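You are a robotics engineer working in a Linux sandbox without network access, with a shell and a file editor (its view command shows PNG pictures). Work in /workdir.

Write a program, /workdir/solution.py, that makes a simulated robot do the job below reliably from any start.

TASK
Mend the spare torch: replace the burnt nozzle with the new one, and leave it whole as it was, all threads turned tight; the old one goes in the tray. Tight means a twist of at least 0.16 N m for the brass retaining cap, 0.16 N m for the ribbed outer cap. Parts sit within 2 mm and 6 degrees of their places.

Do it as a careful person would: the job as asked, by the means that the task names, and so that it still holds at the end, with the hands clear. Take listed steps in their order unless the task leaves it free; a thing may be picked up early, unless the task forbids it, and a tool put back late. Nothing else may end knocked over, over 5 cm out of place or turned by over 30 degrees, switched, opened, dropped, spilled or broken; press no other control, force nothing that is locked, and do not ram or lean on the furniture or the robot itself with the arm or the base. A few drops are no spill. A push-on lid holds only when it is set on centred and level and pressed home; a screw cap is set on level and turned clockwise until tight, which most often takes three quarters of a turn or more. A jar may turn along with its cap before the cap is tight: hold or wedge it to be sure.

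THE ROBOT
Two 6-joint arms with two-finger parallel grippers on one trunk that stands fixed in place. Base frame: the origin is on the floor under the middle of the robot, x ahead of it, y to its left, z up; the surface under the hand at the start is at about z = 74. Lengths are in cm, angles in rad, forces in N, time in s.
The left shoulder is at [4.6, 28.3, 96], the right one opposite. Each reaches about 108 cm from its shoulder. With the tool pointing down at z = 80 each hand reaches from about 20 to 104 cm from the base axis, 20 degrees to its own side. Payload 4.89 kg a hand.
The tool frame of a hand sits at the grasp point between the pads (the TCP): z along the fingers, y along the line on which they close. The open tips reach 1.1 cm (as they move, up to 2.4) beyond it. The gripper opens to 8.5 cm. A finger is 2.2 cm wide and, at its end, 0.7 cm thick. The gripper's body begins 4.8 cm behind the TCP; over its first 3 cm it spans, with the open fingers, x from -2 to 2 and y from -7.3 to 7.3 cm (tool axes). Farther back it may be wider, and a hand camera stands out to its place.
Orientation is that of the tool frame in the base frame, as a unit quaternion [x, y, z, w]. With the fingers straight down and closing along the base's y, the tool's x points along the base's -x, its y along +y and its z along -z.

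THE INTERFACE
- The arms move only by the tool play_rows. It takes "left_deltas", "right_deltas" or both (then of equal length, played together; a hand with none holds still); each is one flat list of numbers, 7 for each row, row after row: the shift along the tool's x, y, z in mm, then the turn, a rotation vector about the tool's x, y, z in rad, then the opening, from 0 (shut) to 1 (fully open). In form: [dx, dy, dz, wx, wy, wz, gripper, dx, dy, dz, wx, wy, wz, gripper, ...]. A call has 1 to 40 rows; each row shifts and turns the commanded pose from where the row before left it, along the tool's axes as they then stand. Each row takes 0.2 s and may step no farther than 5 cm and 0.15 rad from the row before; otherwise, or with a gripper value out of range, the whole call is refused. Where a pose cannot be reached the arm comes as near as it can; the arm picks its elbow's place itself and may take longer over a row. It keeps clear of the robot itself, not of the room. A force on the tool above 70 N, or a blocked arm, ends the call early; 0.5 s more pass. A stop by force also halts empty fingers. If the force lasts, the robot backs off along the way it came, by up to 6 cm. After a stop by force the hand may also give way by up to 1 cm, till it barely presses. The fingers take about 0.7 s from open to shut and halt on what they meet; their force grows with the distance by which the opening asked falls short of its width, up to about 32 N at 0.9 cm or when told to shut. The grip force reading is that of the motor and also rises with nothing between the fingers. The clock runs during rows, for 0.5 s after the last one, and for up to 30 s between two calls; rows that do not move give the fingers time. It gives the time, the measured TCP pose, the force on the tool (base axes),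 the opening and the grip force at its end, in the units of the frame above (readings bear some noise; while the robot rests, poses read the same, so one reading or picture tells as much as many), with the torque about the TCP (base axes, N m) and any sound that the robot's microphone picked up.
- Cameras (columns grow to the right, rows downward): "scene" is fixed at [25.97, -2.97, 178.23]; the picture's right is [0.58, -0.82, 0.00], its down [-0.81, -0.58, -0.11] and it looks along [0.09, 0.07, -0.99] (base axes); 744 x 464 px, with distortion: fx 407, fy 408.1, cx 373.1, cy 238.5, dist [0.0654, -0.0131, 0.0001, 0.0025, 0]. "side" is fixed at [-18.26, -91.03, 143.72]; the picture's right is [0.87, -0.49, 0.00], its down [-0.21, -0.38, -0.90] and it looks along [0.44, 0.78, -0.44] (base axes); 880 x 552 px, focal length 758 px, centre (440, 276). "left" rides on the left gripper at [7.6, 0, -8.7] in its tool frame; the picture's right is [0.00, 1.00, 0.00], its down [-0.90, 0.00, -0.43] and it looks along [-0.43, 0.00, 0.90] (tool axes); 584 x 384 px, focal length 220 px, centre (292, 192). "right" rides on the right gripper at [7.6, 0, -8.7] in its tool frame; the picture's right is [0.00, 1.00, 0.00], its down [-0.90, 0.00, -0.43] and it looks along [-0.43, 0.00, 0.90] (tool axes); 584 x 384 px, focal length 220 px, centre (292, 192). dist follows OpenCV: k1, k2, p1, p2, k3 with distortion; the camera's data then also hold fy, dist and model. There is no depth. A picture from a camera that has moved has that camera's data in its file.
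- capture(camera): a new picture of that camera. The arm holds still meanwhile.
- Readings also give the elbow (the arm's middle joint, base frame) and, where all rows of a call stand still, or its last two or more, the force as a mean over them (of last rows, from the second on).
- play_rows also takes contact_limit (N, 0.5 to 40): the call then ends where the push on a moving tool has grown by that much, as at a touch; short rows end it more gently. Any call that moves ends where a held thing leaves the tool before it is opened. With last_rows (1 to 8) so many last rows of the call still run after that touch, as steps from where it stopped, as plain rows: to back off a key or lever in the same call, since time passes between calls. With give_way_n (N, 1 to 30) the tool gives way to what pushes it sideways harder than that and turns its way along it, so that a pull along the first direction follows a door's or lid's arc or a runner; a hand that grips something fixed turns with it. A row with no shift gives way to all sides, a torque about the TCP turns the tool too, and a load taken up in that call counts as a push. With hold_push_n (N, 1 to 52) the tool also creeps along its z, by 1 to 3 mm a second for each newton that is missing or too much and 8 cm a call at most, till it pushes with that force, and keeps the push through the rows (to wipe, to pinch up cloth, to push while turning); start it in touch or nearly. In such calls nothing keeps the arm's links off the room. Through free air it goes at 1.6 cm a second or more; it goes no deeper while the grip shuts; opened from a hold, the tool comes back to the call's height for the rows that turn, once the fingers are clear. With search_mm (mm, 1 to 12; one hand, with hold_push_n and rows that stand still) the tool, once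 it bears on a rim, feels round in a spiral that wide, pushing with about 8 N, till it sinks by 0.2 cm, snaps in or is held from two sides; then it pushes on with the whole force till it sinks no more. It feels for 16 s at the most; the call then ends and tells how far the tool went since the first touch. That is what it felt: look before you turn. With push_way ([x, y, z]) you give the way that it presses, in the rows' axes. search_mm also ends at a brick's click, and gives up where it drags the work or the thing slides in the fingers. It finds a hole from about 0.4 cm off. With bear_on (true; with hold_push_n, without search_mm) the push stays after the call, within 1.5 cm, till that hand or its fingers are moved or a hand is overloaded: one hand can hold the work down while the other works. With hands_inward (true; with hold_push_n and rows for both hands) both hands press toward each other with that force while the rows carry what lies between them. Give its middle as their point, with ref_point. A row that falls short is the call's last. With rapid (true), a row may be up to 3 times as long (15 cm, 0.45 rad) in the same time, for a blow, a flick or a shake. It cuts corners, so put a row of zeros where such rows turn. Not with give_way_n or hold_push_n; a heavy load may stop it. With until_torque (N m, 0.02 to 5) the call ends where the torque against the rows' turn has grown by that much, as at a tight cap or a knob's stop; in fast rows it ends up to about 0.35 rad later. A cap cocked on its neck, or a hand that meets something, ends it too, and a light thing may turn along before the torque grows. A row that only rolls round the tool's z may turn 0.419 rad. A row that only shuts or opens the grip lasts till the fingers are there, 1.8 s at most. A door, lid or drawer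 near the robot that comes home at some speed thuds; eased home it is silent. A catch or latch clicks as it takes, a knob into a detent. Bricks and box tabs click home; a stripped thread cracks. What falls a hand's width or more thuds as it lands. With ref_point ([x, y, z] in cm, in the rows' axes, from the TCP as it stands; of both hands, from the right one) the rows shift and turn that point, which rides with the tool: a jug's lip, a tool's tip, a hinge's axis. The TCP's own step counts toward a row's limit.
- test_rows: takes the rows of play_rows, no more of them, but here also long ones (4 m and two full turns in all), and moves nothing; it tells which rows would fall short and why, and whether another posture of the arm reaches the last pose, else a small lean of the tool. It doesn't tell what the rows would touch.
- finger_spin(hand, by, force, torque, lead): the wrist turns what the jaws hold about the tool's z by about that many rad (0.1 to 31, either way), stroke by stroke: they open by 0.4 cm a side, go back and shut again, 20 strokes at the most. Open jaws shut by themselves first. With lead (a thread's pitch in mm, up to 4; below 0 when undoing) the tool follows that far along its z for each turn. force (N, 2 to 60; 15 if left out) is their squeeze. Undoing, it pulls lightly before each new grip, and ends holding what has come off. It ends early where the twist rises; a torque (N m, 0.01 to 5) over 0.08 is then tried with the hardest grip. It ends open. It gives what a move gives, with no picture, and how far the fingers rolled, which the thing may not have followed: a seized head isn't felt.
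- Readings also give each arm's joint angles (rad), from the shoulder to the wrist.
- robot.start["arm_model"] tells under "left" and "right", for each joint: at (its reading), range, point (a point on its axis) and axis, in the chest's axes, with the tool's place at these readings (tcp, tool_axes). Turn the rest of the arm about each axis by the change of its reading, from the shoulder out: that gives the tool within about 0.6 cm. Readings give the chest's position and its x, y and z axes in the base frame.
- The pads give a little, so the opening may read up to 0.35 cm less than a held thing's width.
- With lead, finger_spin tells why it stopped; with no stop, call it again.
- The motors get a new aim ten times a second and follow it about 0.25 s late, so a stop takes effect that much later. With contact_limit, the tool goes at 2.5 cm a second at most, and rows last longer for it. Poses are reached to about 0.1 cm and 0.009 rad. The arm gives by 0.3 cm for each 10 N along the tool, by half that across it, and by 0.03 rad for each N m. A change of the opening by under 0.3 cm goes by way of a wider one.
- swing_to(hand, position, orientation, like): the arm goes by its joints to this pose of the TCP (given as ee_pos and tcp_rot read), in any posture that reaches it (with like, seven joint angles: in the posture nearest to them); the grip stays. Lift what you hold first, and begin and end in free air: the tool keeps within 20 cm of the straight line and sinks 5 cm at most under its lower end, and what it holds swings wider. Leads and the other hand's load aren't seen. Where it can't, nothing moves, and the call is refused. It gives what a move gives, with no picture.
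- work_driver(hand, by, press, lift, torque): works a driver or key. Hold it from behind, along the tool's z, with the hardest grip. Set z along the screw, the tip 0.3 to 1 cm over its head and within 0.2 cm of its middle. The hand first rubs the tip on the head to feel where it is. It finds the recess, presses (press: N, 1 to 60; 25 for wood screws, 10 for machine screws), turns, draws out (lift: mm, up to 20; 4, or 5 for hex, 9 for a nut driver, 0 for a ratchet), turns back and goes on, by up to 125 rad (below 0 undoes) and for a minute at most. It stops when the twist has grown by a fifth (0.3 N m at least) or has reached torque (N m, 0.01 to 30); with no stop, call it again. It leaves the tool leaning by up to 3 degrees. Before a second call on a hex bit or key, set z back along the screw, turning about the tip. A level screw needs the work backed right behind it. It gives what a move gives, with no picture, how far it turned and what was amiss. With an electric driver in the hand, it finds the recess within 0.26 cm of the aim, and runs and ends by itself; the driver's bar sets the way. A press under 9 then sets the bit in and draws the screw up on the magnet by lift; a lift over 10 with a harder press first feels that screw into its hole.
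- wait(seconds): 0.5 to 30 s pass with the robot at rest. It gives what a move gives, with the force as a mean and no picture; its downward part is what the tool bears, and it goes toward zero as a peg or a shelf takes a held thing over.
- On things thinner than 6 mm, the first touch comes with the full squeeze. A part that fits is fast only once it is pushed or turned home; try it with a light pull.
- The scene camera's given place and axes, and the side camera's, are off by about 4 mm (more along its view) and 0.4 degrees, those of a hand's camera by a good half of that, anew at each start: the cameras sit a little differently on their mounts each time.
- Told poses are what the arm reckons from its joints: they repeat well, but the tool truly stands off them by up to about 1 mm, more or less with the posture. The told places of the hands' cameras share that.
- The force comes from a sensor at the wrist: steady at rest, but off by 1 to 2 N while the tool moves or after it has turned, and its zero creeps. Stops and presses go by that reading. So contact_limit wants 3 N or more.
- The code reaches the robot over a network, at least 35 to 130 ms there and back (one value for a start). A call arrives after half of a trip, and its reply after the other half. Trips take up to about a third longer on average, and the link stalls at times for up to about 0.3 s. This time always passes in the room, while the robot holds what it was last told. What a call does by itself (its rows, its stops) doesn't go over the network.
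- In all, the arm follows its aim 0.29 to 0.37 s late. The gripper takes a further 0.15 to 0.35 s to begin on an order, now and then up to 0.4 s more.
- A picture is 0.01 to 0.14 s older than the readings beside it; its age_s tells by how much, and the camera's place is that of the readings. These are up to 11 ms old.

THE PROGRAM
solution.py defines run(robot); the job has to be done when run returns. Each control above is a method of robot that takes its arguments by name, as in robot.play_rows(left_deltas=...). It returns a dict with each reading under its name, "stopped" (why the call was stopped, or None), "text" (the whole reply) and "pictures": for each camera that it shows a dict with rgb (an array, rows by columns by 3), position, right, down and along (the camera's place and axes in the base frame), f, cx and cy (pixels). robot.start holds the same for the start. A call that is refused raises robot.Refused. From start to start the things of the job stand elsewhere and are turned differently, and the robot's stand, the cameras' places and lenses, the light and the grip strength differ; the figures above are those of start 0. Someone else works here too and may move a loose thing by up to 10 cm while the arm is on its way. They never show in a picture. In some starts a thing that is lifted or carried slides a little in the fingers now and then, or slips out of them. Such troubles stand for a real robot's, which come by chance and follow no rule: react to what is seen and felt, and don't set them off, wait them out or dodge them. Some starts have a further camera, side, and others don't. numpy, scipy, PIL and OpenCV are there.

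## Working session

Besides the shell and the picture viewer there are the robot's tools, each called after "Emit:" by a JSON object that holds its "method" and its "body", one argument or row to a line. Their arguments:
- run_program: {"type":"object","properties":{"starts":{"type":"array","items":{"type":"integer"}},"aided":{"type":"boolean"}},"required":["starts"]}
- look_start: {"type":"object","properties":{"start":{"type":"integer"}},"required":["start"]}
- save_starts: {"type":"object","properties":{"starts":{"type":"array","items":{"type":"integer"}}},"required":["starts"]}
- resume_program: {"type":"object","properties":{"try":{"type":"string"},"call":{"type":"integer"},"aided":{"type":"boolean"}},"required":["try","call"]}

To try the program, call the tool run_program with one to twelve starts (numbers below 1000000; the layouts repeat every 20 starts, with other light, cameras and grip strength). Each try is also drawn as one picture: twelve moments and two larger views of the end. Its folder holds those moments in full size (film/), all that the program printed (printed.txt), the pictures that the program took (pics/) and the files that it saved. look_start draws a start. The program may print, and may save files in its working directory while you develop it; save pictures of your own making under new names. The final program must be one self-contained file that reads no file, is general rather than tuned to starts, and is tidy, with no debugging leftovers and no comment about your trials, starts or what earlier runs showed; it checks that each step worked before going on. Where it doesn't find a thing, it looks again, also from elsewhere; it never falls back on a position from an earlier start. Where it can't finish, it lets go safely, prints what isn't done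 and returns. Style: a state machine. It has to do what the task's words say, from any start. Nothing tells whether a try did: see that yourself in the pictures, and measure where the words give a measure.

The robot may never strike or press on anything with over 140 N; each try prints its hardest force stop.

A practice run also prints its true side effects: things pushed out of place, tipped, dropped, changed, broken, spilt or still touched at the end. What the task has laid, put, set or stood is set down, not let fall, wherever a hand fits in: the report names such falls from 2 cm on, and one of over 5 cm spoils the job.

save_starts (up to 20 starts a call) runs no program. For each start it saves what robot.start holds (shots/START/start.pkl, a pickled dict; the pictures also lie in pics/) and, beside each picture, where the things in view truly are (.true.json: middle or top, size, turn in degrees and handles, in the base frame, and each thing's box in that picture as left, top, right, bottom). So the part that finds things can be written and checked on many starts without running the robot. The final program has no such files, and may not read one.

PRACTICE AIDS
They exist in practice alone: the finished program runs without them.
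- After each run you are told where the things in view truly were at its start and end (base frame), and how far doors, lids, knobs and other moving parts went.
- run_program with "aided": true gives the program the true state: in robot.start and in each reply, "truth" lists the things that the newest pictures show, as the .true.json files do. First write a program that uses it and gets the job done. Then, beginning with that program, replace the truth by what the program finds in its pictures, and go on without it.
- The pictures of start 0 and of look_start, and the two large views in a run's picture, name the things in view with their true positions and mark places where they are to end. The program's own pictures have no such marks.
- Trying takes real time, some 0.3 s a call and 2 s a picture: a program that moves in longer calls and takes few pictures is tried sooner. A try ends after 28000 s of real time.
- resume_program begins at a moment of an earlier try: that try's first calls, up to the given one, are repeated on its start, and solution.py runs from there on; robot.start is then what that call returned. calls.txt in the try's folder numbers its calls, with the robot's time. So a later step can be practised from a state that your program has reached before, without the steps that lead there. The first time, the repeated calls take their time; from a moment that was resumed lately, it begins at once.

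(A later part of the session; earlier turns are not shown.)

```bash
cd /workdir && wc -l src/*.py dev/* && cat src/p1.py
```

```text
  414 src/p1.py
  115 src/p2.py
  197 src/p3.py
  578 src/p4.py
   97 dev/a1.py
   66 dev/base.py
    6 dev/build.sh
    3 dev/c.sh
   56 dev/c1.py
   35 dev/c2.py
   16 dev/dbm.py
   23 dev/e1.py
   20 dev/e2.py
   17 dev/e3.py
   51 dev/e4.py
   21 dev/e5.py
   11 dev/hist.py
   34 dev/lib.py
   15 dev/mont.py
    3 dev/s.sh
   41 dev/t1.py
   21 dev/t2.py
    9 dev/t3.py
   78 dev/wrap.py
 1927 total
"""Mend the spare torch: swap its burnt nozzle for the new one and close it up tight.

The left hand does the work, guided by its own camera and by touch; the right one keeps away.
Lengths are in cm and angles in rad, in the base frame unless a comment says otherwise.
"""
from collections import Counter
from dataclasses import dataclass
from enum import Enum, auto
from itertools import islice, product

import cv2
import numpy as np
from scipy.optimize import least_squares, minimize
from scipy.spatial.transform import Rotation

UP = np.array([0.0, 0.0, 1.0])
CELL = 0.4
CELLS = np.dstack(np.meshgrid(np.arange(10, 85, CELL), np.arange(-70, 70, CELL), [0.0], indexing="ij"))


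class GiveUp(Exception):
    """The job cannot go on."""


class Dropped(Exception):
    """The part has left the fingers."""


class Blocked(Exception):
    """The arm did not get where it was sent."""


def unit(v):
    return v / np.linalg.norm(v, axis=-1, keepdims=True)


def turn(vector):
    return Rotation.from_rotvec(vector).as_matrix()


def heading(angle):
    return np.array([np.cos(angle), np.sin(angle), 0.0])


def leaning(tilt, angle):
    """The unit vector that leans by tilt from the vertical toward a heading."""
    return np.cos(tilt) * UP + np.sin(tilt) * heading(angle)


def at(xy, z):
    return np.array([xy[0], xy[1], z], float)


def apart(a, b):
    """Distance in plan view."""
    return np.linalg.norm(np.asarray(a)[..., :2] - np.asarray(b)[..., :2], axis=-1)


def ramp(x, zero, one):
    return np.clip((x - zero) / (one - zero), 0, 1)


# ---------------------------------------------------------------- what the things look like

# How well a pixel fits each material, from log(R/G), log(G/B) and log(G) relative to the wood.
INKS = {
    "wood": lambda r, y, g: ramp(abs(r), 0.12, 0.06) * ramp(abs(y), 0.16, 0.09) * ramp(g, -0.95, -0.7),
    "blue": lambda r, y, g: ramp(r + y, -0.3, -0.85),
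    "yellow": lambda r, y, g: ramp(y, 0.12, 0.32) * ramp(r, 0.2, 0.1),
    "grey": lambda r, y, g: ramp(r + y, -0.08, -0.24) * ramp(r + y, -0.7, -0.5) * ramp(g, -0.7, -0.45),
    "copper": lambda r, y, g: ramp(r - 0.6 * np.clip(y - 0.22, 0, 0.15), 0.02, 0.24),
    "brass": lambda r, y, g: ramp(y + np.clip(-0.4 * g - 0.2, 0, 0.25), 0.05, 0.33) * ramp(r - y, 0.2, 0.05),
    "black": lambda r, y, g: ramp(g, -0.35, -0.95) * ramp(r + y, 0.02, -0.16) * ramp(r + y, -0.9, -0.65),
    "burnt": lambda r, y, g: np.maximum(ramp(g, -0.4, -0.95) * ramp(r, -0.12, -0.04) * ramp(y, 0.5, 0.2),
                                        0.7 * ramp(r, 0.08, 0.24)),
}


@dataclass(frozen=True)
class Part:
    """A turned part; heights count from its open foot."""
    name: str
    ink: str
    shape: tuple  # convex pieces, each a run of (radius, height) rings
    collar: float  # height of the straight stretch at its foot
    grip: float  # height of the finger tips when it is held from above
    seat: float  # height of its foot over the table in the whole torch
    under: float  # height of the torch with this part off
    lies: float  # its tilt when it rests on its side
    threaded: bool = False

    @property
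    def radius(self):
        return self.shape[0][0][0]

    @property
    def width(self):
        return 2 * self.radius

    @property
    def height(self):
        return self.shape[-1][-1][1]


NOZZLE_SHAPE = (((1.2, 0), (1.2, 1.15)), ((1.0, 1.15), (0.83, 2.1), (0.6, 2.75), (0.33, 3.2)))
BURNT = Part("burnt nozzle", "burnt", NOZZLE_SHAPE, 1.15, 0.17, 10.2, 12.6, 1.92)
NOZZLE = Part("new nozzle", "copper", NOZZLE_SHAPE, 1.15, 0.17, 10.2, 12.6, 1.92)
BRASS = Part("brass retaining cap", "brass", (((2.0, 0), (2.0, 2.1), (1.65, 3.9)), ((1.3, 3.9), (1.25, 4.5))),
             2.1, 0.3, 7.83, 13.4, 1.57, True)
SHIELD = Part("torch shield", "copper", (((1.65, 0), (1.65, 1.05)), ((1.4, 1.05), (0.52, 2.3))),
              1.05, 0.17, 11.73, 13.4, 2.3)
OUTER = Part("ribbed outer cap", "black", (((2.6, 0), (2.58, 4.2), (2.4, 5.3), (2.05, 6.45)),),
             4.2, 1.5, 6.63, 14.03, 1.57, True)
TORCH_HEIGHT = SHIELD.seat + SHIELD.height
COLUMN_RADIUS = 3.2


@dataclass(frozen=True)
class Slab:
    """A flat rectangular thing."""
    name: str
    ink: str
    size: tuple
    height: float


BASE = Slab("torch", "blue", (10.0, 12.4), 2.4)
TRAY = Slab("tray", "yellow", (14.0, 11.0), 2.8)
BOARD = Slab("peg board", "grey", (13.0, 9.0), 0.5)
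TRAY_FLOOR = 0.4
PEG_OFFSET, PEG_RADIUS, PEG_SHOULDER, PEG_HEIGHT = 2.75, 1.15, 1.3, 2.1


@dataclass
class Pose:
    """Where a part is: its middle, the direction from foot to tip, and how well the pictures agree."""
    middle: np.ndarray
    axis: np.ndarray
    match: float = 1.0

    @property
    def tilt(self):
        return float(np.arccos(np.clip(self.axis[2], -1, 1)))

    @property
    def heading(self):
        return float(np.arctan2(self.axis[1], self.axis[0]))

    def across(self):
        """Two unit vectors square to the axis, the first one level."""
        level = heading(self.heading + np.pi / 2)
        return np.array([level, np.cross(self.axis, level)])


def surface(part, pose):
    """Points on the rings of each convex piece of the part."""
    angles = np.arange(32) * np.pi / 16
    circle = np.c_[np.cos(angles), np.sin(angles)] @ pose.across()
    return [np.vstack([pose.middle + r * circle + (h - part.height / 2) * pose.axis for r, h in piece])
            for piece in part.shape]


def rest_height(part, tilt):
    """How high the part's middle is over its lowest point."""
    return max(r * abs(np.sin(tilt)) - (h - part.height / 2) * np.cos(tilt) for piece in part.shape for r, h in piece)


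# ---------------------------------------------------------------- seeing

class View:
    """A picture of the hand's camera, with its colours taken relative to the bench's wood."""

    def __init__(self, picture, opening, mount, wood=None):
        self.picture, self.inks = picture, {}
        self.focal = picture["f"]
        self.centre = np.array([picture["cx"], picture["cy"]]) - 0.5
        self.remount(mount)
        red, green, blue = cv2.split(np.log(cv2.GaussianBlur(np.float32(picture["rgb"]), (0, 0), 0.6) + 8))
        tone = np.dstack([red - green, green - blue, green])
        pixels = tone[:200:3, ::3].reshape(-1, 3)
        self.wood = np.median(pixels, 0) if wood is None else wood
        for _ in range(3):
            alike = np.abs(pixels[:, :2] - self.wood[:2]).max(1) < 0.08
            if alike.sum() > 300:
                self.wood = np.median(pixels[alike], 0)
        self.tone = tone - self.wood
        row, column = np.indices(green.shape)
        between_fingers = (np.abs(column - self.centre[0]) < 9.7 * opening - 22) & (row < 315)
        self.sight = np.pad(np.uint8((row < 195 + 2 * opening) | between_fingers)[2:-2, 2:-2], 2)

    def remount(self, mount):
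        """Correct the camera's told place by a shift and a turn in its own axes."""
        axes = np.column_stack([self.picture[key] for key in ("right", "down", "along")])
        self.origin = np.asarray(self.picture["position"]) + axes @ mount[:3]
        self.axes = axes @ turn(mount[3:])

    def project(self, points):
        local = (points - self.origin) @ self.axes
        return local[..., :2] / np.maximum(local[..., 2:], 0.5) * self.focal + self.centre

    def scale(self, point):
        """Pixels per cm at a point."""
        return self.focal / max((point - self.origin) @ self.axes[:, 2], 0.5)

    def cast(self, pixel, z):
        ray = self.axes @ np.append((pixel - self.centre) / self.focal, 1)
        return self.origin + ray * (z - self.origin[2]) / ray[2]

    def hide(self, points):
        """Disregard what lies behind the hull of these points."""
        cv2.fillConvexPoly(self.sight, cv2.convexHull(np.int32(self.project(points))), 0)

    def shows(self, pixels):
        """Which pixels lie inside the picture, clear of the gripper and not hidden."""
        index = np.clip(np.int32(pixels + 0.5), 0, np.array(self.sight.shape[::-1]) - 1)
        return self.sight[index[..., 1], index[..., 0]] > 0

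    def ink(self, name):
        if name not in self.inks:
            self.inks[name] = np.float32(INKS[name](*cv2.split(self.tone)))
        return self.inks[name]

    def read(self, name, pixels):
        """An ink at a table of pixels."""
        return cv2.remap(self.ink(name), np.float32(pixels), None, cv2.INTER_LINEAR)

    def sample(self, name, points):
        """An ink at a table of points, and whether each is in sight."""
        pixels = self.project(points)
        shown = self.shows(pixels)
        return self.read(name, pixels) * shown, shown


def find_bore(view, guess, reach):
    """The pixel of the dark bore in the shield's flat tip, within reach of a guess."""
    red = np.float32(view.picture["rgb"][..., 0]) + 10
    pixel, scale = view.project(guess), view.scale(guess)
    soft = cv2.GaussianBlur(np.log(red), (0, 0), 0.12 * scale)
    grid = np.float32(np.dstack(np.meshgrid(np.arange(red.shape[1]), np.arange(red.shape[0]))))
    around = view.project(guess + 0.42 * np.array([heading(k * np.pi / 4) for k in range(8)])) - pixel
    ring = np.min([cv2.remap(soft, np.float32(grid + step), None, cv2.INTER_LINEAR) for step in around], 0)
    coppery = cv2.GaussianBlur(view.ink("copper"), (0, 0), 0.6 * scale) > 0.2
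    depth = (ring - soft) * coppery * (apart(grid, pixel) < reach * scale)
    best = np.unravel_index(depth.argmax(), depth.shape)
    if depth[best] < 0.15:
        return None
    light, dark, pixel = np.exp(ring[best]), np.exp(soft[best]), grid[best]
    for _ in range(3):
        weight = np.clip((light - red) / (light - dark) - 0.15, 0, 0.7) * (apart(grid, pixel) < 0.4 * scale)
        pixel = np.tensordot(weight, grid, 2) / weight.sum()
    return pixel


def fit_mount(sightings, tip, slack):
    """The torch's tip, whose height is known to within slack, and the camera's mounting error."""
    def misses(x):
        for view, _ in sightings:
            view.remount(x[3:])
        pixels = [(view.project(x[:3]) - pixel) / 0.3 for view, pixel in sightings]
        return np.concatenate(pixels + [[(x[2] - tip[2]) / slack], x[3:6] / 0.3, x[6:] / 0.006])

    fit = least_squares(misses, np.r_[tip, np.zeros(6)], loss="soft_l1", f_scale=2.0, x_scale=[1] * 6 + [0.02] * 3)
    return fit.x[:3], fit.x[3:], 0.3 * np.median(np.abs(fit.fun[:-7]))


def plan_view(views, ink, z):
    """An ink over the bench's cells at height z, a layer for each view, masked where it is out of sight."""
    values, shown = zip(*(view.sample(ink, CELLS + z * UP) for view in views))
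    return np.ma.array(values, mask=np.logical_not(shown))


def box_distance(points, place, size):
    """Distance in plan view from the edge of a rectangle at (x, y, z, yaw), negative inside."""
    x, y = points[..., 0] - place[..., 0], points[..., 1] - place[..., 1]
    cos, sin, half = np.cos(place[..., 3]), np.sin(place[..., 3]), np.asarray(size) / 2
    along, across = np.abs(x * cos + y * sin) - half[..., 0], np.abs(y * cos - x * sin) - half[..., 1]
    return np.hypot(np.maximum(along, 0), np.maximum(across, 0)) + np.minimum(np.maximum(along, across), 0)


def slab_match(views, slab, place, gap):
    """Ink just inside less ink just outside the slab's outline; place is (x, y, top, yaw)."""
    along = np.linspace(-0.8, 0.8, 20)
    edges, normals = [], []
    for k in range(4):
        normal, tangent = heading(place[3] + k * np.pi / 2), heading(place[3] + (k + 1) * np.pi / 2)
        edges.append(place[:3] + normal * slab.size[k % 2] / 2 + np.outer(along, tangent) * slab.size[1 - k % 2] / 2)
        normals.append([normal])
    edges, normals = np.array(edges), np.array(normals)
    total = count = 0
    for view, share in product(views, (0.4, 1.0)):
        wall_in_sight = ((view.origin - edges) * normals).sum(-1, keepdims=True) > 0
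        rim = edges - wall_in_sight * slab.height * UP
        inner, inner_shown = view.sample(slab.ink, rim - normals * gap * share)
        outer, outer_shown = view.sample(slab.ink, rim + normals * gap * share)
        shown = inner_shown & outer_shown
        total, count = total + (inner - outer) * shown, count + shown
    return np.mean(total / np.maximum(count, 1))


def find_slab(views, slab, table):
    """The slab's place as (x, y, top, yaw), or None if the views don't show it."""
    top = table + slab.height
    ink = np.float32(plan_view(views, slab.ink, top).mean(0).filled(0))
    patch, trials = CELLS[:57, :57] - CELLS[28, 28], []
    for yaw in np.arange(18) * np.pi / 18:
        edge = box_distance(patch, np.array([0, 0, 0, yaw]), slab.size)
        score = cv2.filter2D(ink, -1, np.float32(-np.sign(edge) * (np.abs(edge) < 1.4)))
        trials.append((score.max(), *CELLS.reshape(-1, 3)[score.argmax(), :2], top, yaw))
    place = np.array(max(trials)[1:])

    def moved(x):
        return place + [x[0], x[1], 0, x[2] / 6]

    for gap in (1.2, 0.5, 0.2):
        simplex = np.vstack([np.zeros(3), gap * np.eye(3)])
        place = moved(minimize(lambda x: -slab_match(views, slab, moved(x), gap), np.zeros(3), method="Nelder-Mead",
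                               options={"initial_simplex": simplex, "xatol": gap / 50, "fatol": 1e-3}).x)
    return place if slab_match(views, slab, place, 0.9) > 0.55 else None


def outline(view, part, pose):
    """Points along the part's silhouette, and the outward normals of their pixels."""
    points, normals, hulls = [], [], []
    for piece in surface(part, pose):
        corners = piece[cv2.convexHull(np.float32(view.project(piece)), returnPoints=False)[:, 0]]
        pixels = view.project(corners)
        sides = np.roll(pixels, -1, 0) - pixels
        lengths = np.linalg.norm(sides, axis=1) + 1e-9
        outward = np.c_[sides[:, 1], -sides[:, 0]] / lengths[:, None]
        run = np.r_[0, np.cumsum(lengths)]
        where = np.interp(np.linspace(0, run[-1], 48, endpoint=False), run, np.arange(len(run)))
        side = where.astype(int)
        points.append(corners[side] + (where - side)[:, None] * (np.roll(corners, -1, 0) - corners)[side])
        normals.append(outward[side])
        hulls.append((outward, (outward * pixels).sum(1)))
    points, normals = np.vstack(points), np.vstack(normals)
    pixels = view.project(points)
    keep = view.shows(pixels)
    for outward, offsets in hulls:
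        keep &= (pixels @ outward.T - offsets).max(1) > -0.05
    return points[keep], normals[keep]


def silhouette_match(views, part, pose):
    """Overlap (0 to 1) of the part's silhouette with its ink, over the views that show it."""
    overlaps = []
    for view in views:
        middle, scale = view.project(pose.middle), view.scale(pose.middle)
        if not view.shows(middle):
            continue
        step = (part.height + part.width) * scale / 64
        mask = np.zeros((96, 96), np.uint8)
        for piece in surface(part, pose):
            corners = cv2.convexHull(np.float32((view.project(piece) - middle) / step + 48))
            cv2.fillConvexPoly(mask, np.int32(corners * 16), 1, shift=4)
        pixels = middle + step * (np.dstack(np.meshgrid(np.arange(96), np.arange(96))) - 48)
        near = (cv2.distanceTransform(1 - mask, cv2.DIST_L2, 3) < 10) & view.shows(pixels)
        ink, mask = ramp(view.read(part.ink, pixels)[near], 0.25, 0.6), mask[near]
        overlaps.append((ink * mask).sum() / np.maximum(ink, mask).sum())
    if len(overlaps) < min(2, len(views)):
        return 0.0
    return float(np.average(overlaps, weights=np.square(overlaps) + 1e-6))


def refine(views, part, pose, free, reaches):
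    """Pull the silhouette onto the ink's edges; free counts the open ones of x, y, z and two tilts."""
    steps = np.linspace(-1, 1, 25)
    for reach in reaches:
        rows, gaps, weights = [], [], []
        across = pose.across()
        for view in views:
            points, normals = outline(view, part, pose)
            if len(points) < 10:
                continue
            pixels = view.project(points)
            offsets = steps * max(reach * view.scale(pose.middle), 2.0)
            line = pixels[:, None] + offsets[:, None] * normals[:, None]
            fall = sum(view.read(part.ink, line - d * normals[:, None]) - view.read(part.ink, line + d * normals[:, None])
                       for d in (0.8, 1.8)) / 2
            peak = (fall * (1 - 0.3 * steps ** 2)).argmax(1)
            height = fall[np.arange(len(peak)), peak]
            crest = np.clip(fall - 0.7 * height[:, None], 1e-9, None) * (np.abs(offsets - offsets[peak, None]) < 2)
            gaps.append((crest * offsets).sum(1) / crest.sum(1))
            weights.append(ramp(height, 0.15, 0.6) / (1 + (gaps[-1] / (0.4 * offsets[-1])) ** 2))
            motions = list(np.eye(3)) + [np.cross(axis, points - pose.middle) for axis in across]
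            slopes = [((view.project(points + 0.01 * m) - pixels) * normals).sum(1) / 0.01 for m in motions[:free]]
            rows.append(np.column_stack(slopes + [np.ones(len(points))]))  # the last one takes up the edge's blur
        if not rows:
            break
        rows, gaps, weights = np.vstack(rows), np.concatenate(gaps), np.concatenate(weights)
        damping = np.diag([20.0] * free + [0.1 * weights.sum() + 1])
        change = np.zeros(5)
        change[:free] = np.linalg.solve(rows.T * weights @ rows + damping, rows.T @ (weights * gaps))[:free]
        pose = Pose(pose.middle + change[:3], turn(change[3:] @ across) @ pose.axis)
    return Pose(pose.middle, pose.axis, silhouette_match(views, part, pose))


def fit_part(views, part, guess, table):
    """The pose of a part near a guess of its middle, whichever way up it is."""
    middle = refine(views, part, Pose(guess, UP), 3, (1.2, 1.0, 0.8)).middle
    tilts = {0.8, 1.4, part.lies, 2.3}
    axes = [UP, -UP] + [leaning(tilt, k * np.pi / 6) for tilt in tilts for k in range(12)]
    trials = [refine(views, part, Pose(middle, axis), 3, (0.8,)) for axis in axes]
    trials = trials[:2] + sorted(trials[2:], key=lambda pose: -pose.match)[:5]
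    fits = [refine(views, part, pose, 5, (0.7, 0.6, 0.5, 0.4, 0.3, 0.3, 0.25, 0.25)) for pose in trials]
    best = max(fits, key=lambda pose: pose.match)
    standing = refine(views, part, Pose(fits[0].middle, UP), 3, (0.4, 0.3, 0.25))
    upright = best.tilt < 0.17 or best.match < standing.match + 0.015
    pose = standing if upright else best
    lowest = pose.middle[2] - rest_height(part, pose.tilt) - table
    level = min((0, BOARD.height, PEG_SHOULDER, BASE.height), key=lambda z: abs(z - lowest))
    if abs(level - lowest) > 0.4:
        return Pose(pose.middle, pose.axis, pose.match if lowest > 0 else 0.0)
    return refine(views, part, Pose(pose.middle + (level - lowest) * UP, pose.axis), 2, (0.3, 0.25))
```

```bash
cd /workdir && cat src/p2.py && cat src/p3.py
```

```text
# ---------------------------------------------------------------- the bench

def distance_map(mask):
    """For each cell, how far it is to the nearest one outside the mask."""
    return CELL * cv2.distanceTransform(np.uint8(mask), cv2.DIST_L2, 5)


def peaks(score, least, spacing):
    """The cells where a score peaks, best first."""
    while score.max() > least:
        cell = CELLS.reshape(-1, 3)[score.argmax()]
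        yield cell
        score = np.where(apart(CELLS, cell) < spacing, least, score)


class Bench:
    """What is known about the bench top and the things on it."""

    def __init__(self):
        self.table = 74.0
        self.slabs, self.parts, self.clutter = {}, {}, []
        self.eccentricity = np.zeros(2)  # of the torch's axis from the middle of its base
        self.inland = self.open_air = np.full(CELLS.shape[:2], np.inf)

    @property
    def axis(self):
        return self.slabs[BASE][:2] + self.eccentricity

    def seated(self, part, lift=0.0):
        """The middle of a part on the torch, raised by lift from its seat."""
        return at(self.axis, self.table + part.seat + part.height / 2 + lift)

    def column(self):
        """Points around the upright body of the torch."""
        rings = ((COLUMN_RADIUS, BASE.height), (COLUMN_RADIUS, 4.5), (2.9, 11.5), (2.3, TORCH_HEIGHT))
        return np.array([at(self.axis, self.table + h) + r * heading(k * np.pi / 8) for r, h in rings for k in range(16)])

    def locate(self, views, slab):
        """Update a slab's place; tell whether the views show it."""
        place = find_slab(views, slab, self.table)
        if place is not None:
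            self.slabs[slab] = place
        return place is not None

    def map_out(self, views):
        """Find the bench top, and the big strange things on it that the hand has to keep away from."""
        wood = plan_view(views, "wood", self.table).max(0).filled(0) > 0.5
        for slab, place in self.slabs.items():
            wood |= box_distance(CELLS, place, slab.size) < 1.0
        wood = cv2.morphologyEx(np.uint8(wood), cv2.MORPH_OPEN, np.ones((7, 7)))
        wood = cv2.morphologyEx(np.pad(wood, 21), cv2.MORPH_CLOSE, np.ones((21, 21)))[21:-21, 21:-21] > 0
        strange = ~wood & (np.cumsum(wood, 0) > 0)
        self.inland = distance_map(np.pad(wood[1:-1, 1:-1], 1))
        self.open_air = distance_map(~strange) - distance_map(strange)

    def blocks(self, without):
        """The known things as upright blocks, one a row: x, y, top, yaw, length, width, rounding."""
        blocks = [(*self.axis, self.table + TORCH_HEIGHT, 0, 0, 0, COLUMN_RADIUS), (*self.slabs[BASE], *BASE.size, 0)]
        if TRAY in self.slabs:
            place = self.slabs[TRAY]
            for k in range(4):
                yaw = place[3] + k * np.pi / 2
                blocks.append((*place[:3] + heading(yaw) * (TRAY.size[k % 2] / 2 - 0.15), yaw, 0, TRAY.size[1 - k % 2], 0.2))
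        if BOARD in self.slabs:
            place = self.slabs[BOARD]
            blocks.append((*place, *BOARD.size, 0))
            for offset in (-PEG_OFFSET, PEG_OFFSET):
                blocks.append((*at(place[:3] + offset * heading(place[3]), self.table + PEG_HEIGHT), 0, 0, 0, PEG_RADIUS))
        for part, pose in self.parts.items():
            if part is not without:
                top = pose.middle + rest_height(part, np.pi - pose.tilt) * UP
                blocks.append((*top, pose.heading, part.height * np.sin(pose.tilt), 0, part.radius))
        return np.array(blocks + [(*at(spot, self.table + 4), 0, 0, 0, 3) for spot in self.clutter])

    def room(self, balls, without):
        """The least gap between the hand's balls and anything on the bench but one part."""
        centres, radii, weights = balls[:, :3], balls[:, 3], balls[:, 4]
        bottoms = centres[:, 2] - radii
        blocks = self.blocks(without)[:, None]
        beside = box_distance(centres, blocks[..., :4], blocks[..., 4:6]) - blocks[..., 6] - radii
        known = np.maximum(beside, (bottoms - blocks[..., 2]) * weights)
        index = np.clip(np.int32((centres - CELLS[0, 0])[:, :2] / CELL), 0, np.array(CELLS.shape[:2]) - 1)
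        strange = self.open_air[index[:, 0], index[:, 1]] + (centres[:, 2] - self.table) / 2 - 1.1 * radii
        return min(known.min(), strange.min(), ((bottoms - self.table) * weights).min())

    def spots(self, part):
        """Free places to set a part down, best first."""
        gap = np.min([box_distance(CELLS, block[:4], block[4:6]) - block[6] for block in self.blocks(part)], 0)
        merit = (2 * np.minimum(gap, 6.5) + 0.5 * np.minimum(self.inland, 11) + np.minimum(CELLS[..., 0] - 31, 0)
                 - 0.15 * apart(CELLS, self.axis))
        free = np.minimum(gap, self.inland - 2) > part.radius + 2
        return peaks(np.where(free, merit, -10), -10, 6)

    def is_bare(self, view, spot):
        wood = plan_view([view], "wood", self.table)[0][apart(CELLS, spot) < 3.5]
        return wood.count() > 0 and wood.mean() > 0.9

    def sightings(self, views, part, near):
        """Guesses of the part's middle from where its ink shows, the plainest and nearest first."""
        z = self.table + min(part.radius, part.height / 2)
        blur = 0.6 * part.radius / CELL
        layers = [np.float32(plan_view(views, part.ink, z + lift).min(0).filled(0)) for lift in (0, 2)]
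        score = np.max([cv2.GaussianBlur(ink, (0, 0), blur) - cv2.GaussianBlur(ink, (0, 0), 3 * blur) for ink in layers], 0)
        for other, pose in self.parts.items():
            score[(apart(CELLS, pose.middle) < other.radius + 0.5) & (other is not part)] = 0
        if part is BRASS:  # it cannot be told from the yellow tray
            score[box_distance(CELLS, self.slabs[TRAY], TRAY.size) < 1] = 0
        score *= (score > 0.12) * (self.inland > 1.2) / (1 + apart(CELLS, near) / 25)
        return (at(cell, z) for cell in peaks(score, 0, part.width + 1))

    def in_tray(self, pose):
        inside = box_distance(pose.middle, self.slabs[TRAY], TRAY.size) < -1.0
        return inside and pose.middle[2] < self.table + TRAY.height


# ---------------------------------------------------------------- the hand

FULL_OPENING = 8.5
PLAY = 1.3  # by how much the open fingers are wider than a part
ROLL_LIMIT = 2.8
CAMERA_OFFSET = 7.6
ARM_LENGTH, WRIST_LENGTH, WRIST_OFFSET, WRIST_RADIUS = 81.0, 24.2, 10.0, 5.5


def finger_reach(opening):
    """How far the finger tips stand beyond the TCP."""
    return np.sqrt(5.68 ** 2 - (opening / 2 - 0.55) ** 2) - 3.2


@dataclass
class Stance:
    """A pose of the tool."""
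    position: np.ndarray
    axes: np.ndarray

    @property
    def back(self):
        """The direction from the fingers to the wrist."""
        return -self.axes[:, 2]

    def shifted(self, step):
        return Stance(self.position + step, self.axes)

    def at_height(self, z):
        return Stance(at(self.position, z), self.axes)


class Hand:
    """The left hand. Every move is reckoned from the measured pose."""

    def __init__(self, robot):
        self.robot = robot
        model = robot.start["arm_model"]["left"]
        points = np.array(model["point"])
        self.pivot = robot.start["chest position"] + points[0] @ robot.start["chest axes"]
        self.sidestep = (points[0] - points[6]) @ model["axis"][1]
        self.aim = FULL_OPENING
        self.load, self.span, self.offset = None, 0.0, np.zeros(3)
        self.note(robot.start)

    def note(self, reply):
        self.now = Stance(np.array(reply["left_ee_pos"]), Rotation.from_quat(reply["left_tcp_rot"]).as_matrix())
        self.roll = reply["left_joint angles"][6]
        self.opening = reply["left_opening"]
        self.twist = reply["left_moment"][2]
        self.stopped = reply["stopped"] or ""

    def wrist(self, position, back):
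        """The places of the wrist's three joints, from the hand to the forearm."""
        centre = position + WRIST_LENGTH * back
        x, y, _ = centre - self.pivot
        elbow_axis = heading(np.arctan2(y, x) + np.arcsin(min(self.sidestep / np.hypot(x, y), 1)) + np.pi / 2)
        middle = centre - WRIST_OFFSET * unit(np.cross(elbow_axis, back))
        return centre, middle, middle + self.sidestep * elbow_axis

    def stance(self, position, roll=0.0, back=UP):
        """The tool's pose with the last joint at the angle roll."""
        centre, middle, _ = self.wrist(position, back)
        x = turn(roll * back) @ unit(middle - centre)
        return Stance(position, np.column_stack([x, np.cross(x, back), -back]))

    def roll_of(self, stance):
        centre, middle, _ = self.wrist(stance.position, stance.back)
        x, y, _ = (middle - centre) @ stance.axes
        return np.arctan2(y, x)

    def gripping(self, part, middle, roll=0.0):
        """The pose in which an upright part is gripped from above."""
        return self.stance(middle + (part.grip + finger_reach(part.width) - part.height / 2) * UP, roll)

    def carrying(self, middle, roll=0.0):
        """The pose that brings the middle of the held, upright part to a place."""
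        return self.stance(middle - self.stance(middle, roll).axes @ self.offset, roll)

    def balls(self, stance, openings):
        """Hand and wrist as balls, one a row: x, y, z, radius, and how much a cm of room beneath counts."""
        local = [(0, 0, -7.2, 2.6, 1), (0, 5.3, -6.5, 2.1, 1), (0, -5.3, -6.5, 2.1, 1),
                 (0, 0, -11, 4.2, 1), (0, 0, -17, 4.5, 1), (8.1, 0, -9.8, 3, 1)]
        finger = ((-0.75, 0.35, 0.35, 0.35), (0, 0.35, 0.35, 0.35), (0.75, 0.35, 0.35, 0.35),
                  (-0.5, 0.6, 1.9, 0.6), (0.5, 0.6, 1.9, 0.6), (0, 1.0, 3.8, 1.3), (0, 1.8, 5.8, 1.8))
        for opening, side, (x, out, up, radius) in product(openings, (-1, 1), finger):
            local.append((x, side * (opening / 2 + out), finger_reach(opening) - up, radius, 10))
        balls = np.array(local, float)
        balls[:, :3] = stance.position + balls[:, :3] @ stance.axes.T
        return np.vstack([balls] + [(*joint, WRIST_RADIUS, 0.5) for joint in self.wrist(stance.position, stance.back)])

    def leeway(self, stance):
        """Roughly how far the pose is from the robot's own body, the end of its reach and the last joint's stops."""
        centre, _, forearm = self.wrist(stance.position, stance.back)
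        return min(apart(centre, self.pivot) - 26, apart(centre, self.pivot * (1, -1, 1)) - 24, centre[0] - 22,
                   ARM_LENGTH - np.linalg.norm(forearm - self.pivot),
                   20 * (ROLL_LIMIT + 0.1 - abs(self.roll_of(stance)))) / 2

    def rows(self, start, goal, count):
        """Rows from one pose to another, with the last joint turning evenly."""
        way = zip(np.linspace(start.position, goal.position, count + 1),
                  np.linspace(self.roll_of(start), self.roll_of(goal), count + 1),
                  unit(np.linspace(start.back, goal.back, count + 1)))
        way = [self.stance(*point) for point in way]
        return [[*10 * (b.position - a.position) @ a.axes, *Rotation.from_matrix(a.axes.T @ b.axes).as_rotvec()]
                for a, b in zip(way, way[1:])]

    def flatten(self, rows):
        return [float(value) for row in rows for value in (*row, self.aim / FULL_OPENING)]

    def can_reach(self, *stances):
        """Whether the arm can go through these poses, one after the other."""
        rows = [row for a, b in zip((self.now,) + stances, stances) for row in self.rows(a, b, 3)]
        try:
            return "fall short" not in self.robot.test_rows(left_deltas=self.flatten(rows))["text"]
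        except self.robot.Refused:
            return False

    def play(self, rows, **options):
        """Play rows; tell whether they were stopped early."""
        for first in range(0, len(rows), 40):
            self.note(self.robot.play_rows(left_deltas=self.flatten(rows[first:first + 40]), **options))
            if self.load and (self.opening < self.span - 0.6 or "left the tool" in self.stopped):
                raise Dropped
            if self.stopped:
                return True
        return False

    def glide(self, goal, step, rest=0, **options):
        """Go straight to a pose in rows of at most step; tell whether that was stopped early."""
        count = int(np.linalg.norm(goal.position - self.now.position) / step) + 1
        rows = self.rows(self.now, goal, count)
        while np.linalg.norm(np.array(rows)[:, 3:], axis=1).max() > 0.145:
            count += 1 + count // 4
            rows = self.rows(self.now, goal, count)
        return self.play(rows + [[0] * 6] * rest, **options)

    def move(self, goal, step=4.0):
        """Go to a pose through free air."""
        for _ in range(3):
            if self.glide(goal, step, rest=1):
                raise Blocked(self.stopped)
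            if np.linalg.norm(goal.position - self.now.position) < 0.5 and np.abs(goal.axes - self.now.axes).max() < 0.04:
                return
        raise Blocked("the arm falls short")

    def rise(self, z):
        if self.now.position[2] < z - 0.5:
            self.move(self.now.at_height(z), 2.5)

    def feel(self, goal, step=0.2, force=4.0):
        """Creep to a pose, correcting the course on the way; tell whether something was touched first."""
        way = self.now.position - goal.position
        if apart(self.now.position, goal.position) < 0.6:
            way *= UP
        legs = int(np.linalg.norm(way) / (7 * step)) + 1
        return any(self.glide(goal.shifted(way * left / legs), step, contact_limit=force) for left in reversed(range(legs)))

    def spin(self, roll, pitch=0.0, **options):
        """Turn the last joint to an angle, following a right-hand thread; tell by how much it turned."""
        before = self.roll
        count = int(abs(roll - before) / 0.41) + 1
        angle = (roll - before) / count
        self.play([[0, 0, -10 * pitch * angle / (2 * np.pi), 0, 0, -angle]] * count, **options)
        return self.roll - before

    def open(self, opening):
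        self.load = None
        opening = min(opening, FULL_OPENING)
        if opening != self.aim:
            self.aim = opening
            self.play([[0] * 6])

    def grasp(self, part, middle, span=None):
        """Shut the fingers on a part, and check by the opening that it is between them."""
        span = span or part.width
        self.open(0)
        if abs(self.opening - span) > 0.5:
            self.play([[0] * 6] * 3)
        if abs(self.opening - span) > 0.5:
            self.open(max(span, self.opening) + PLAY)
            raise Dropped
        self.load, self.span = part, self.opening
        self.offset = (middle - self.now.position) @ self.now.axes * (1, 0, 1)

    def release(self):
        self.open(max(self.span, self.load.width) + PLAY)

    def still_holds(self):
        """Let the fingers finish closing, and tell whether the part is still between them."""
        part, self.load = self.load, None
        self.play([[0] * 6] * 4)
        if self.opening > 0.5:
            self.load, self.span = part, self.opening
        return self.load is not None
```

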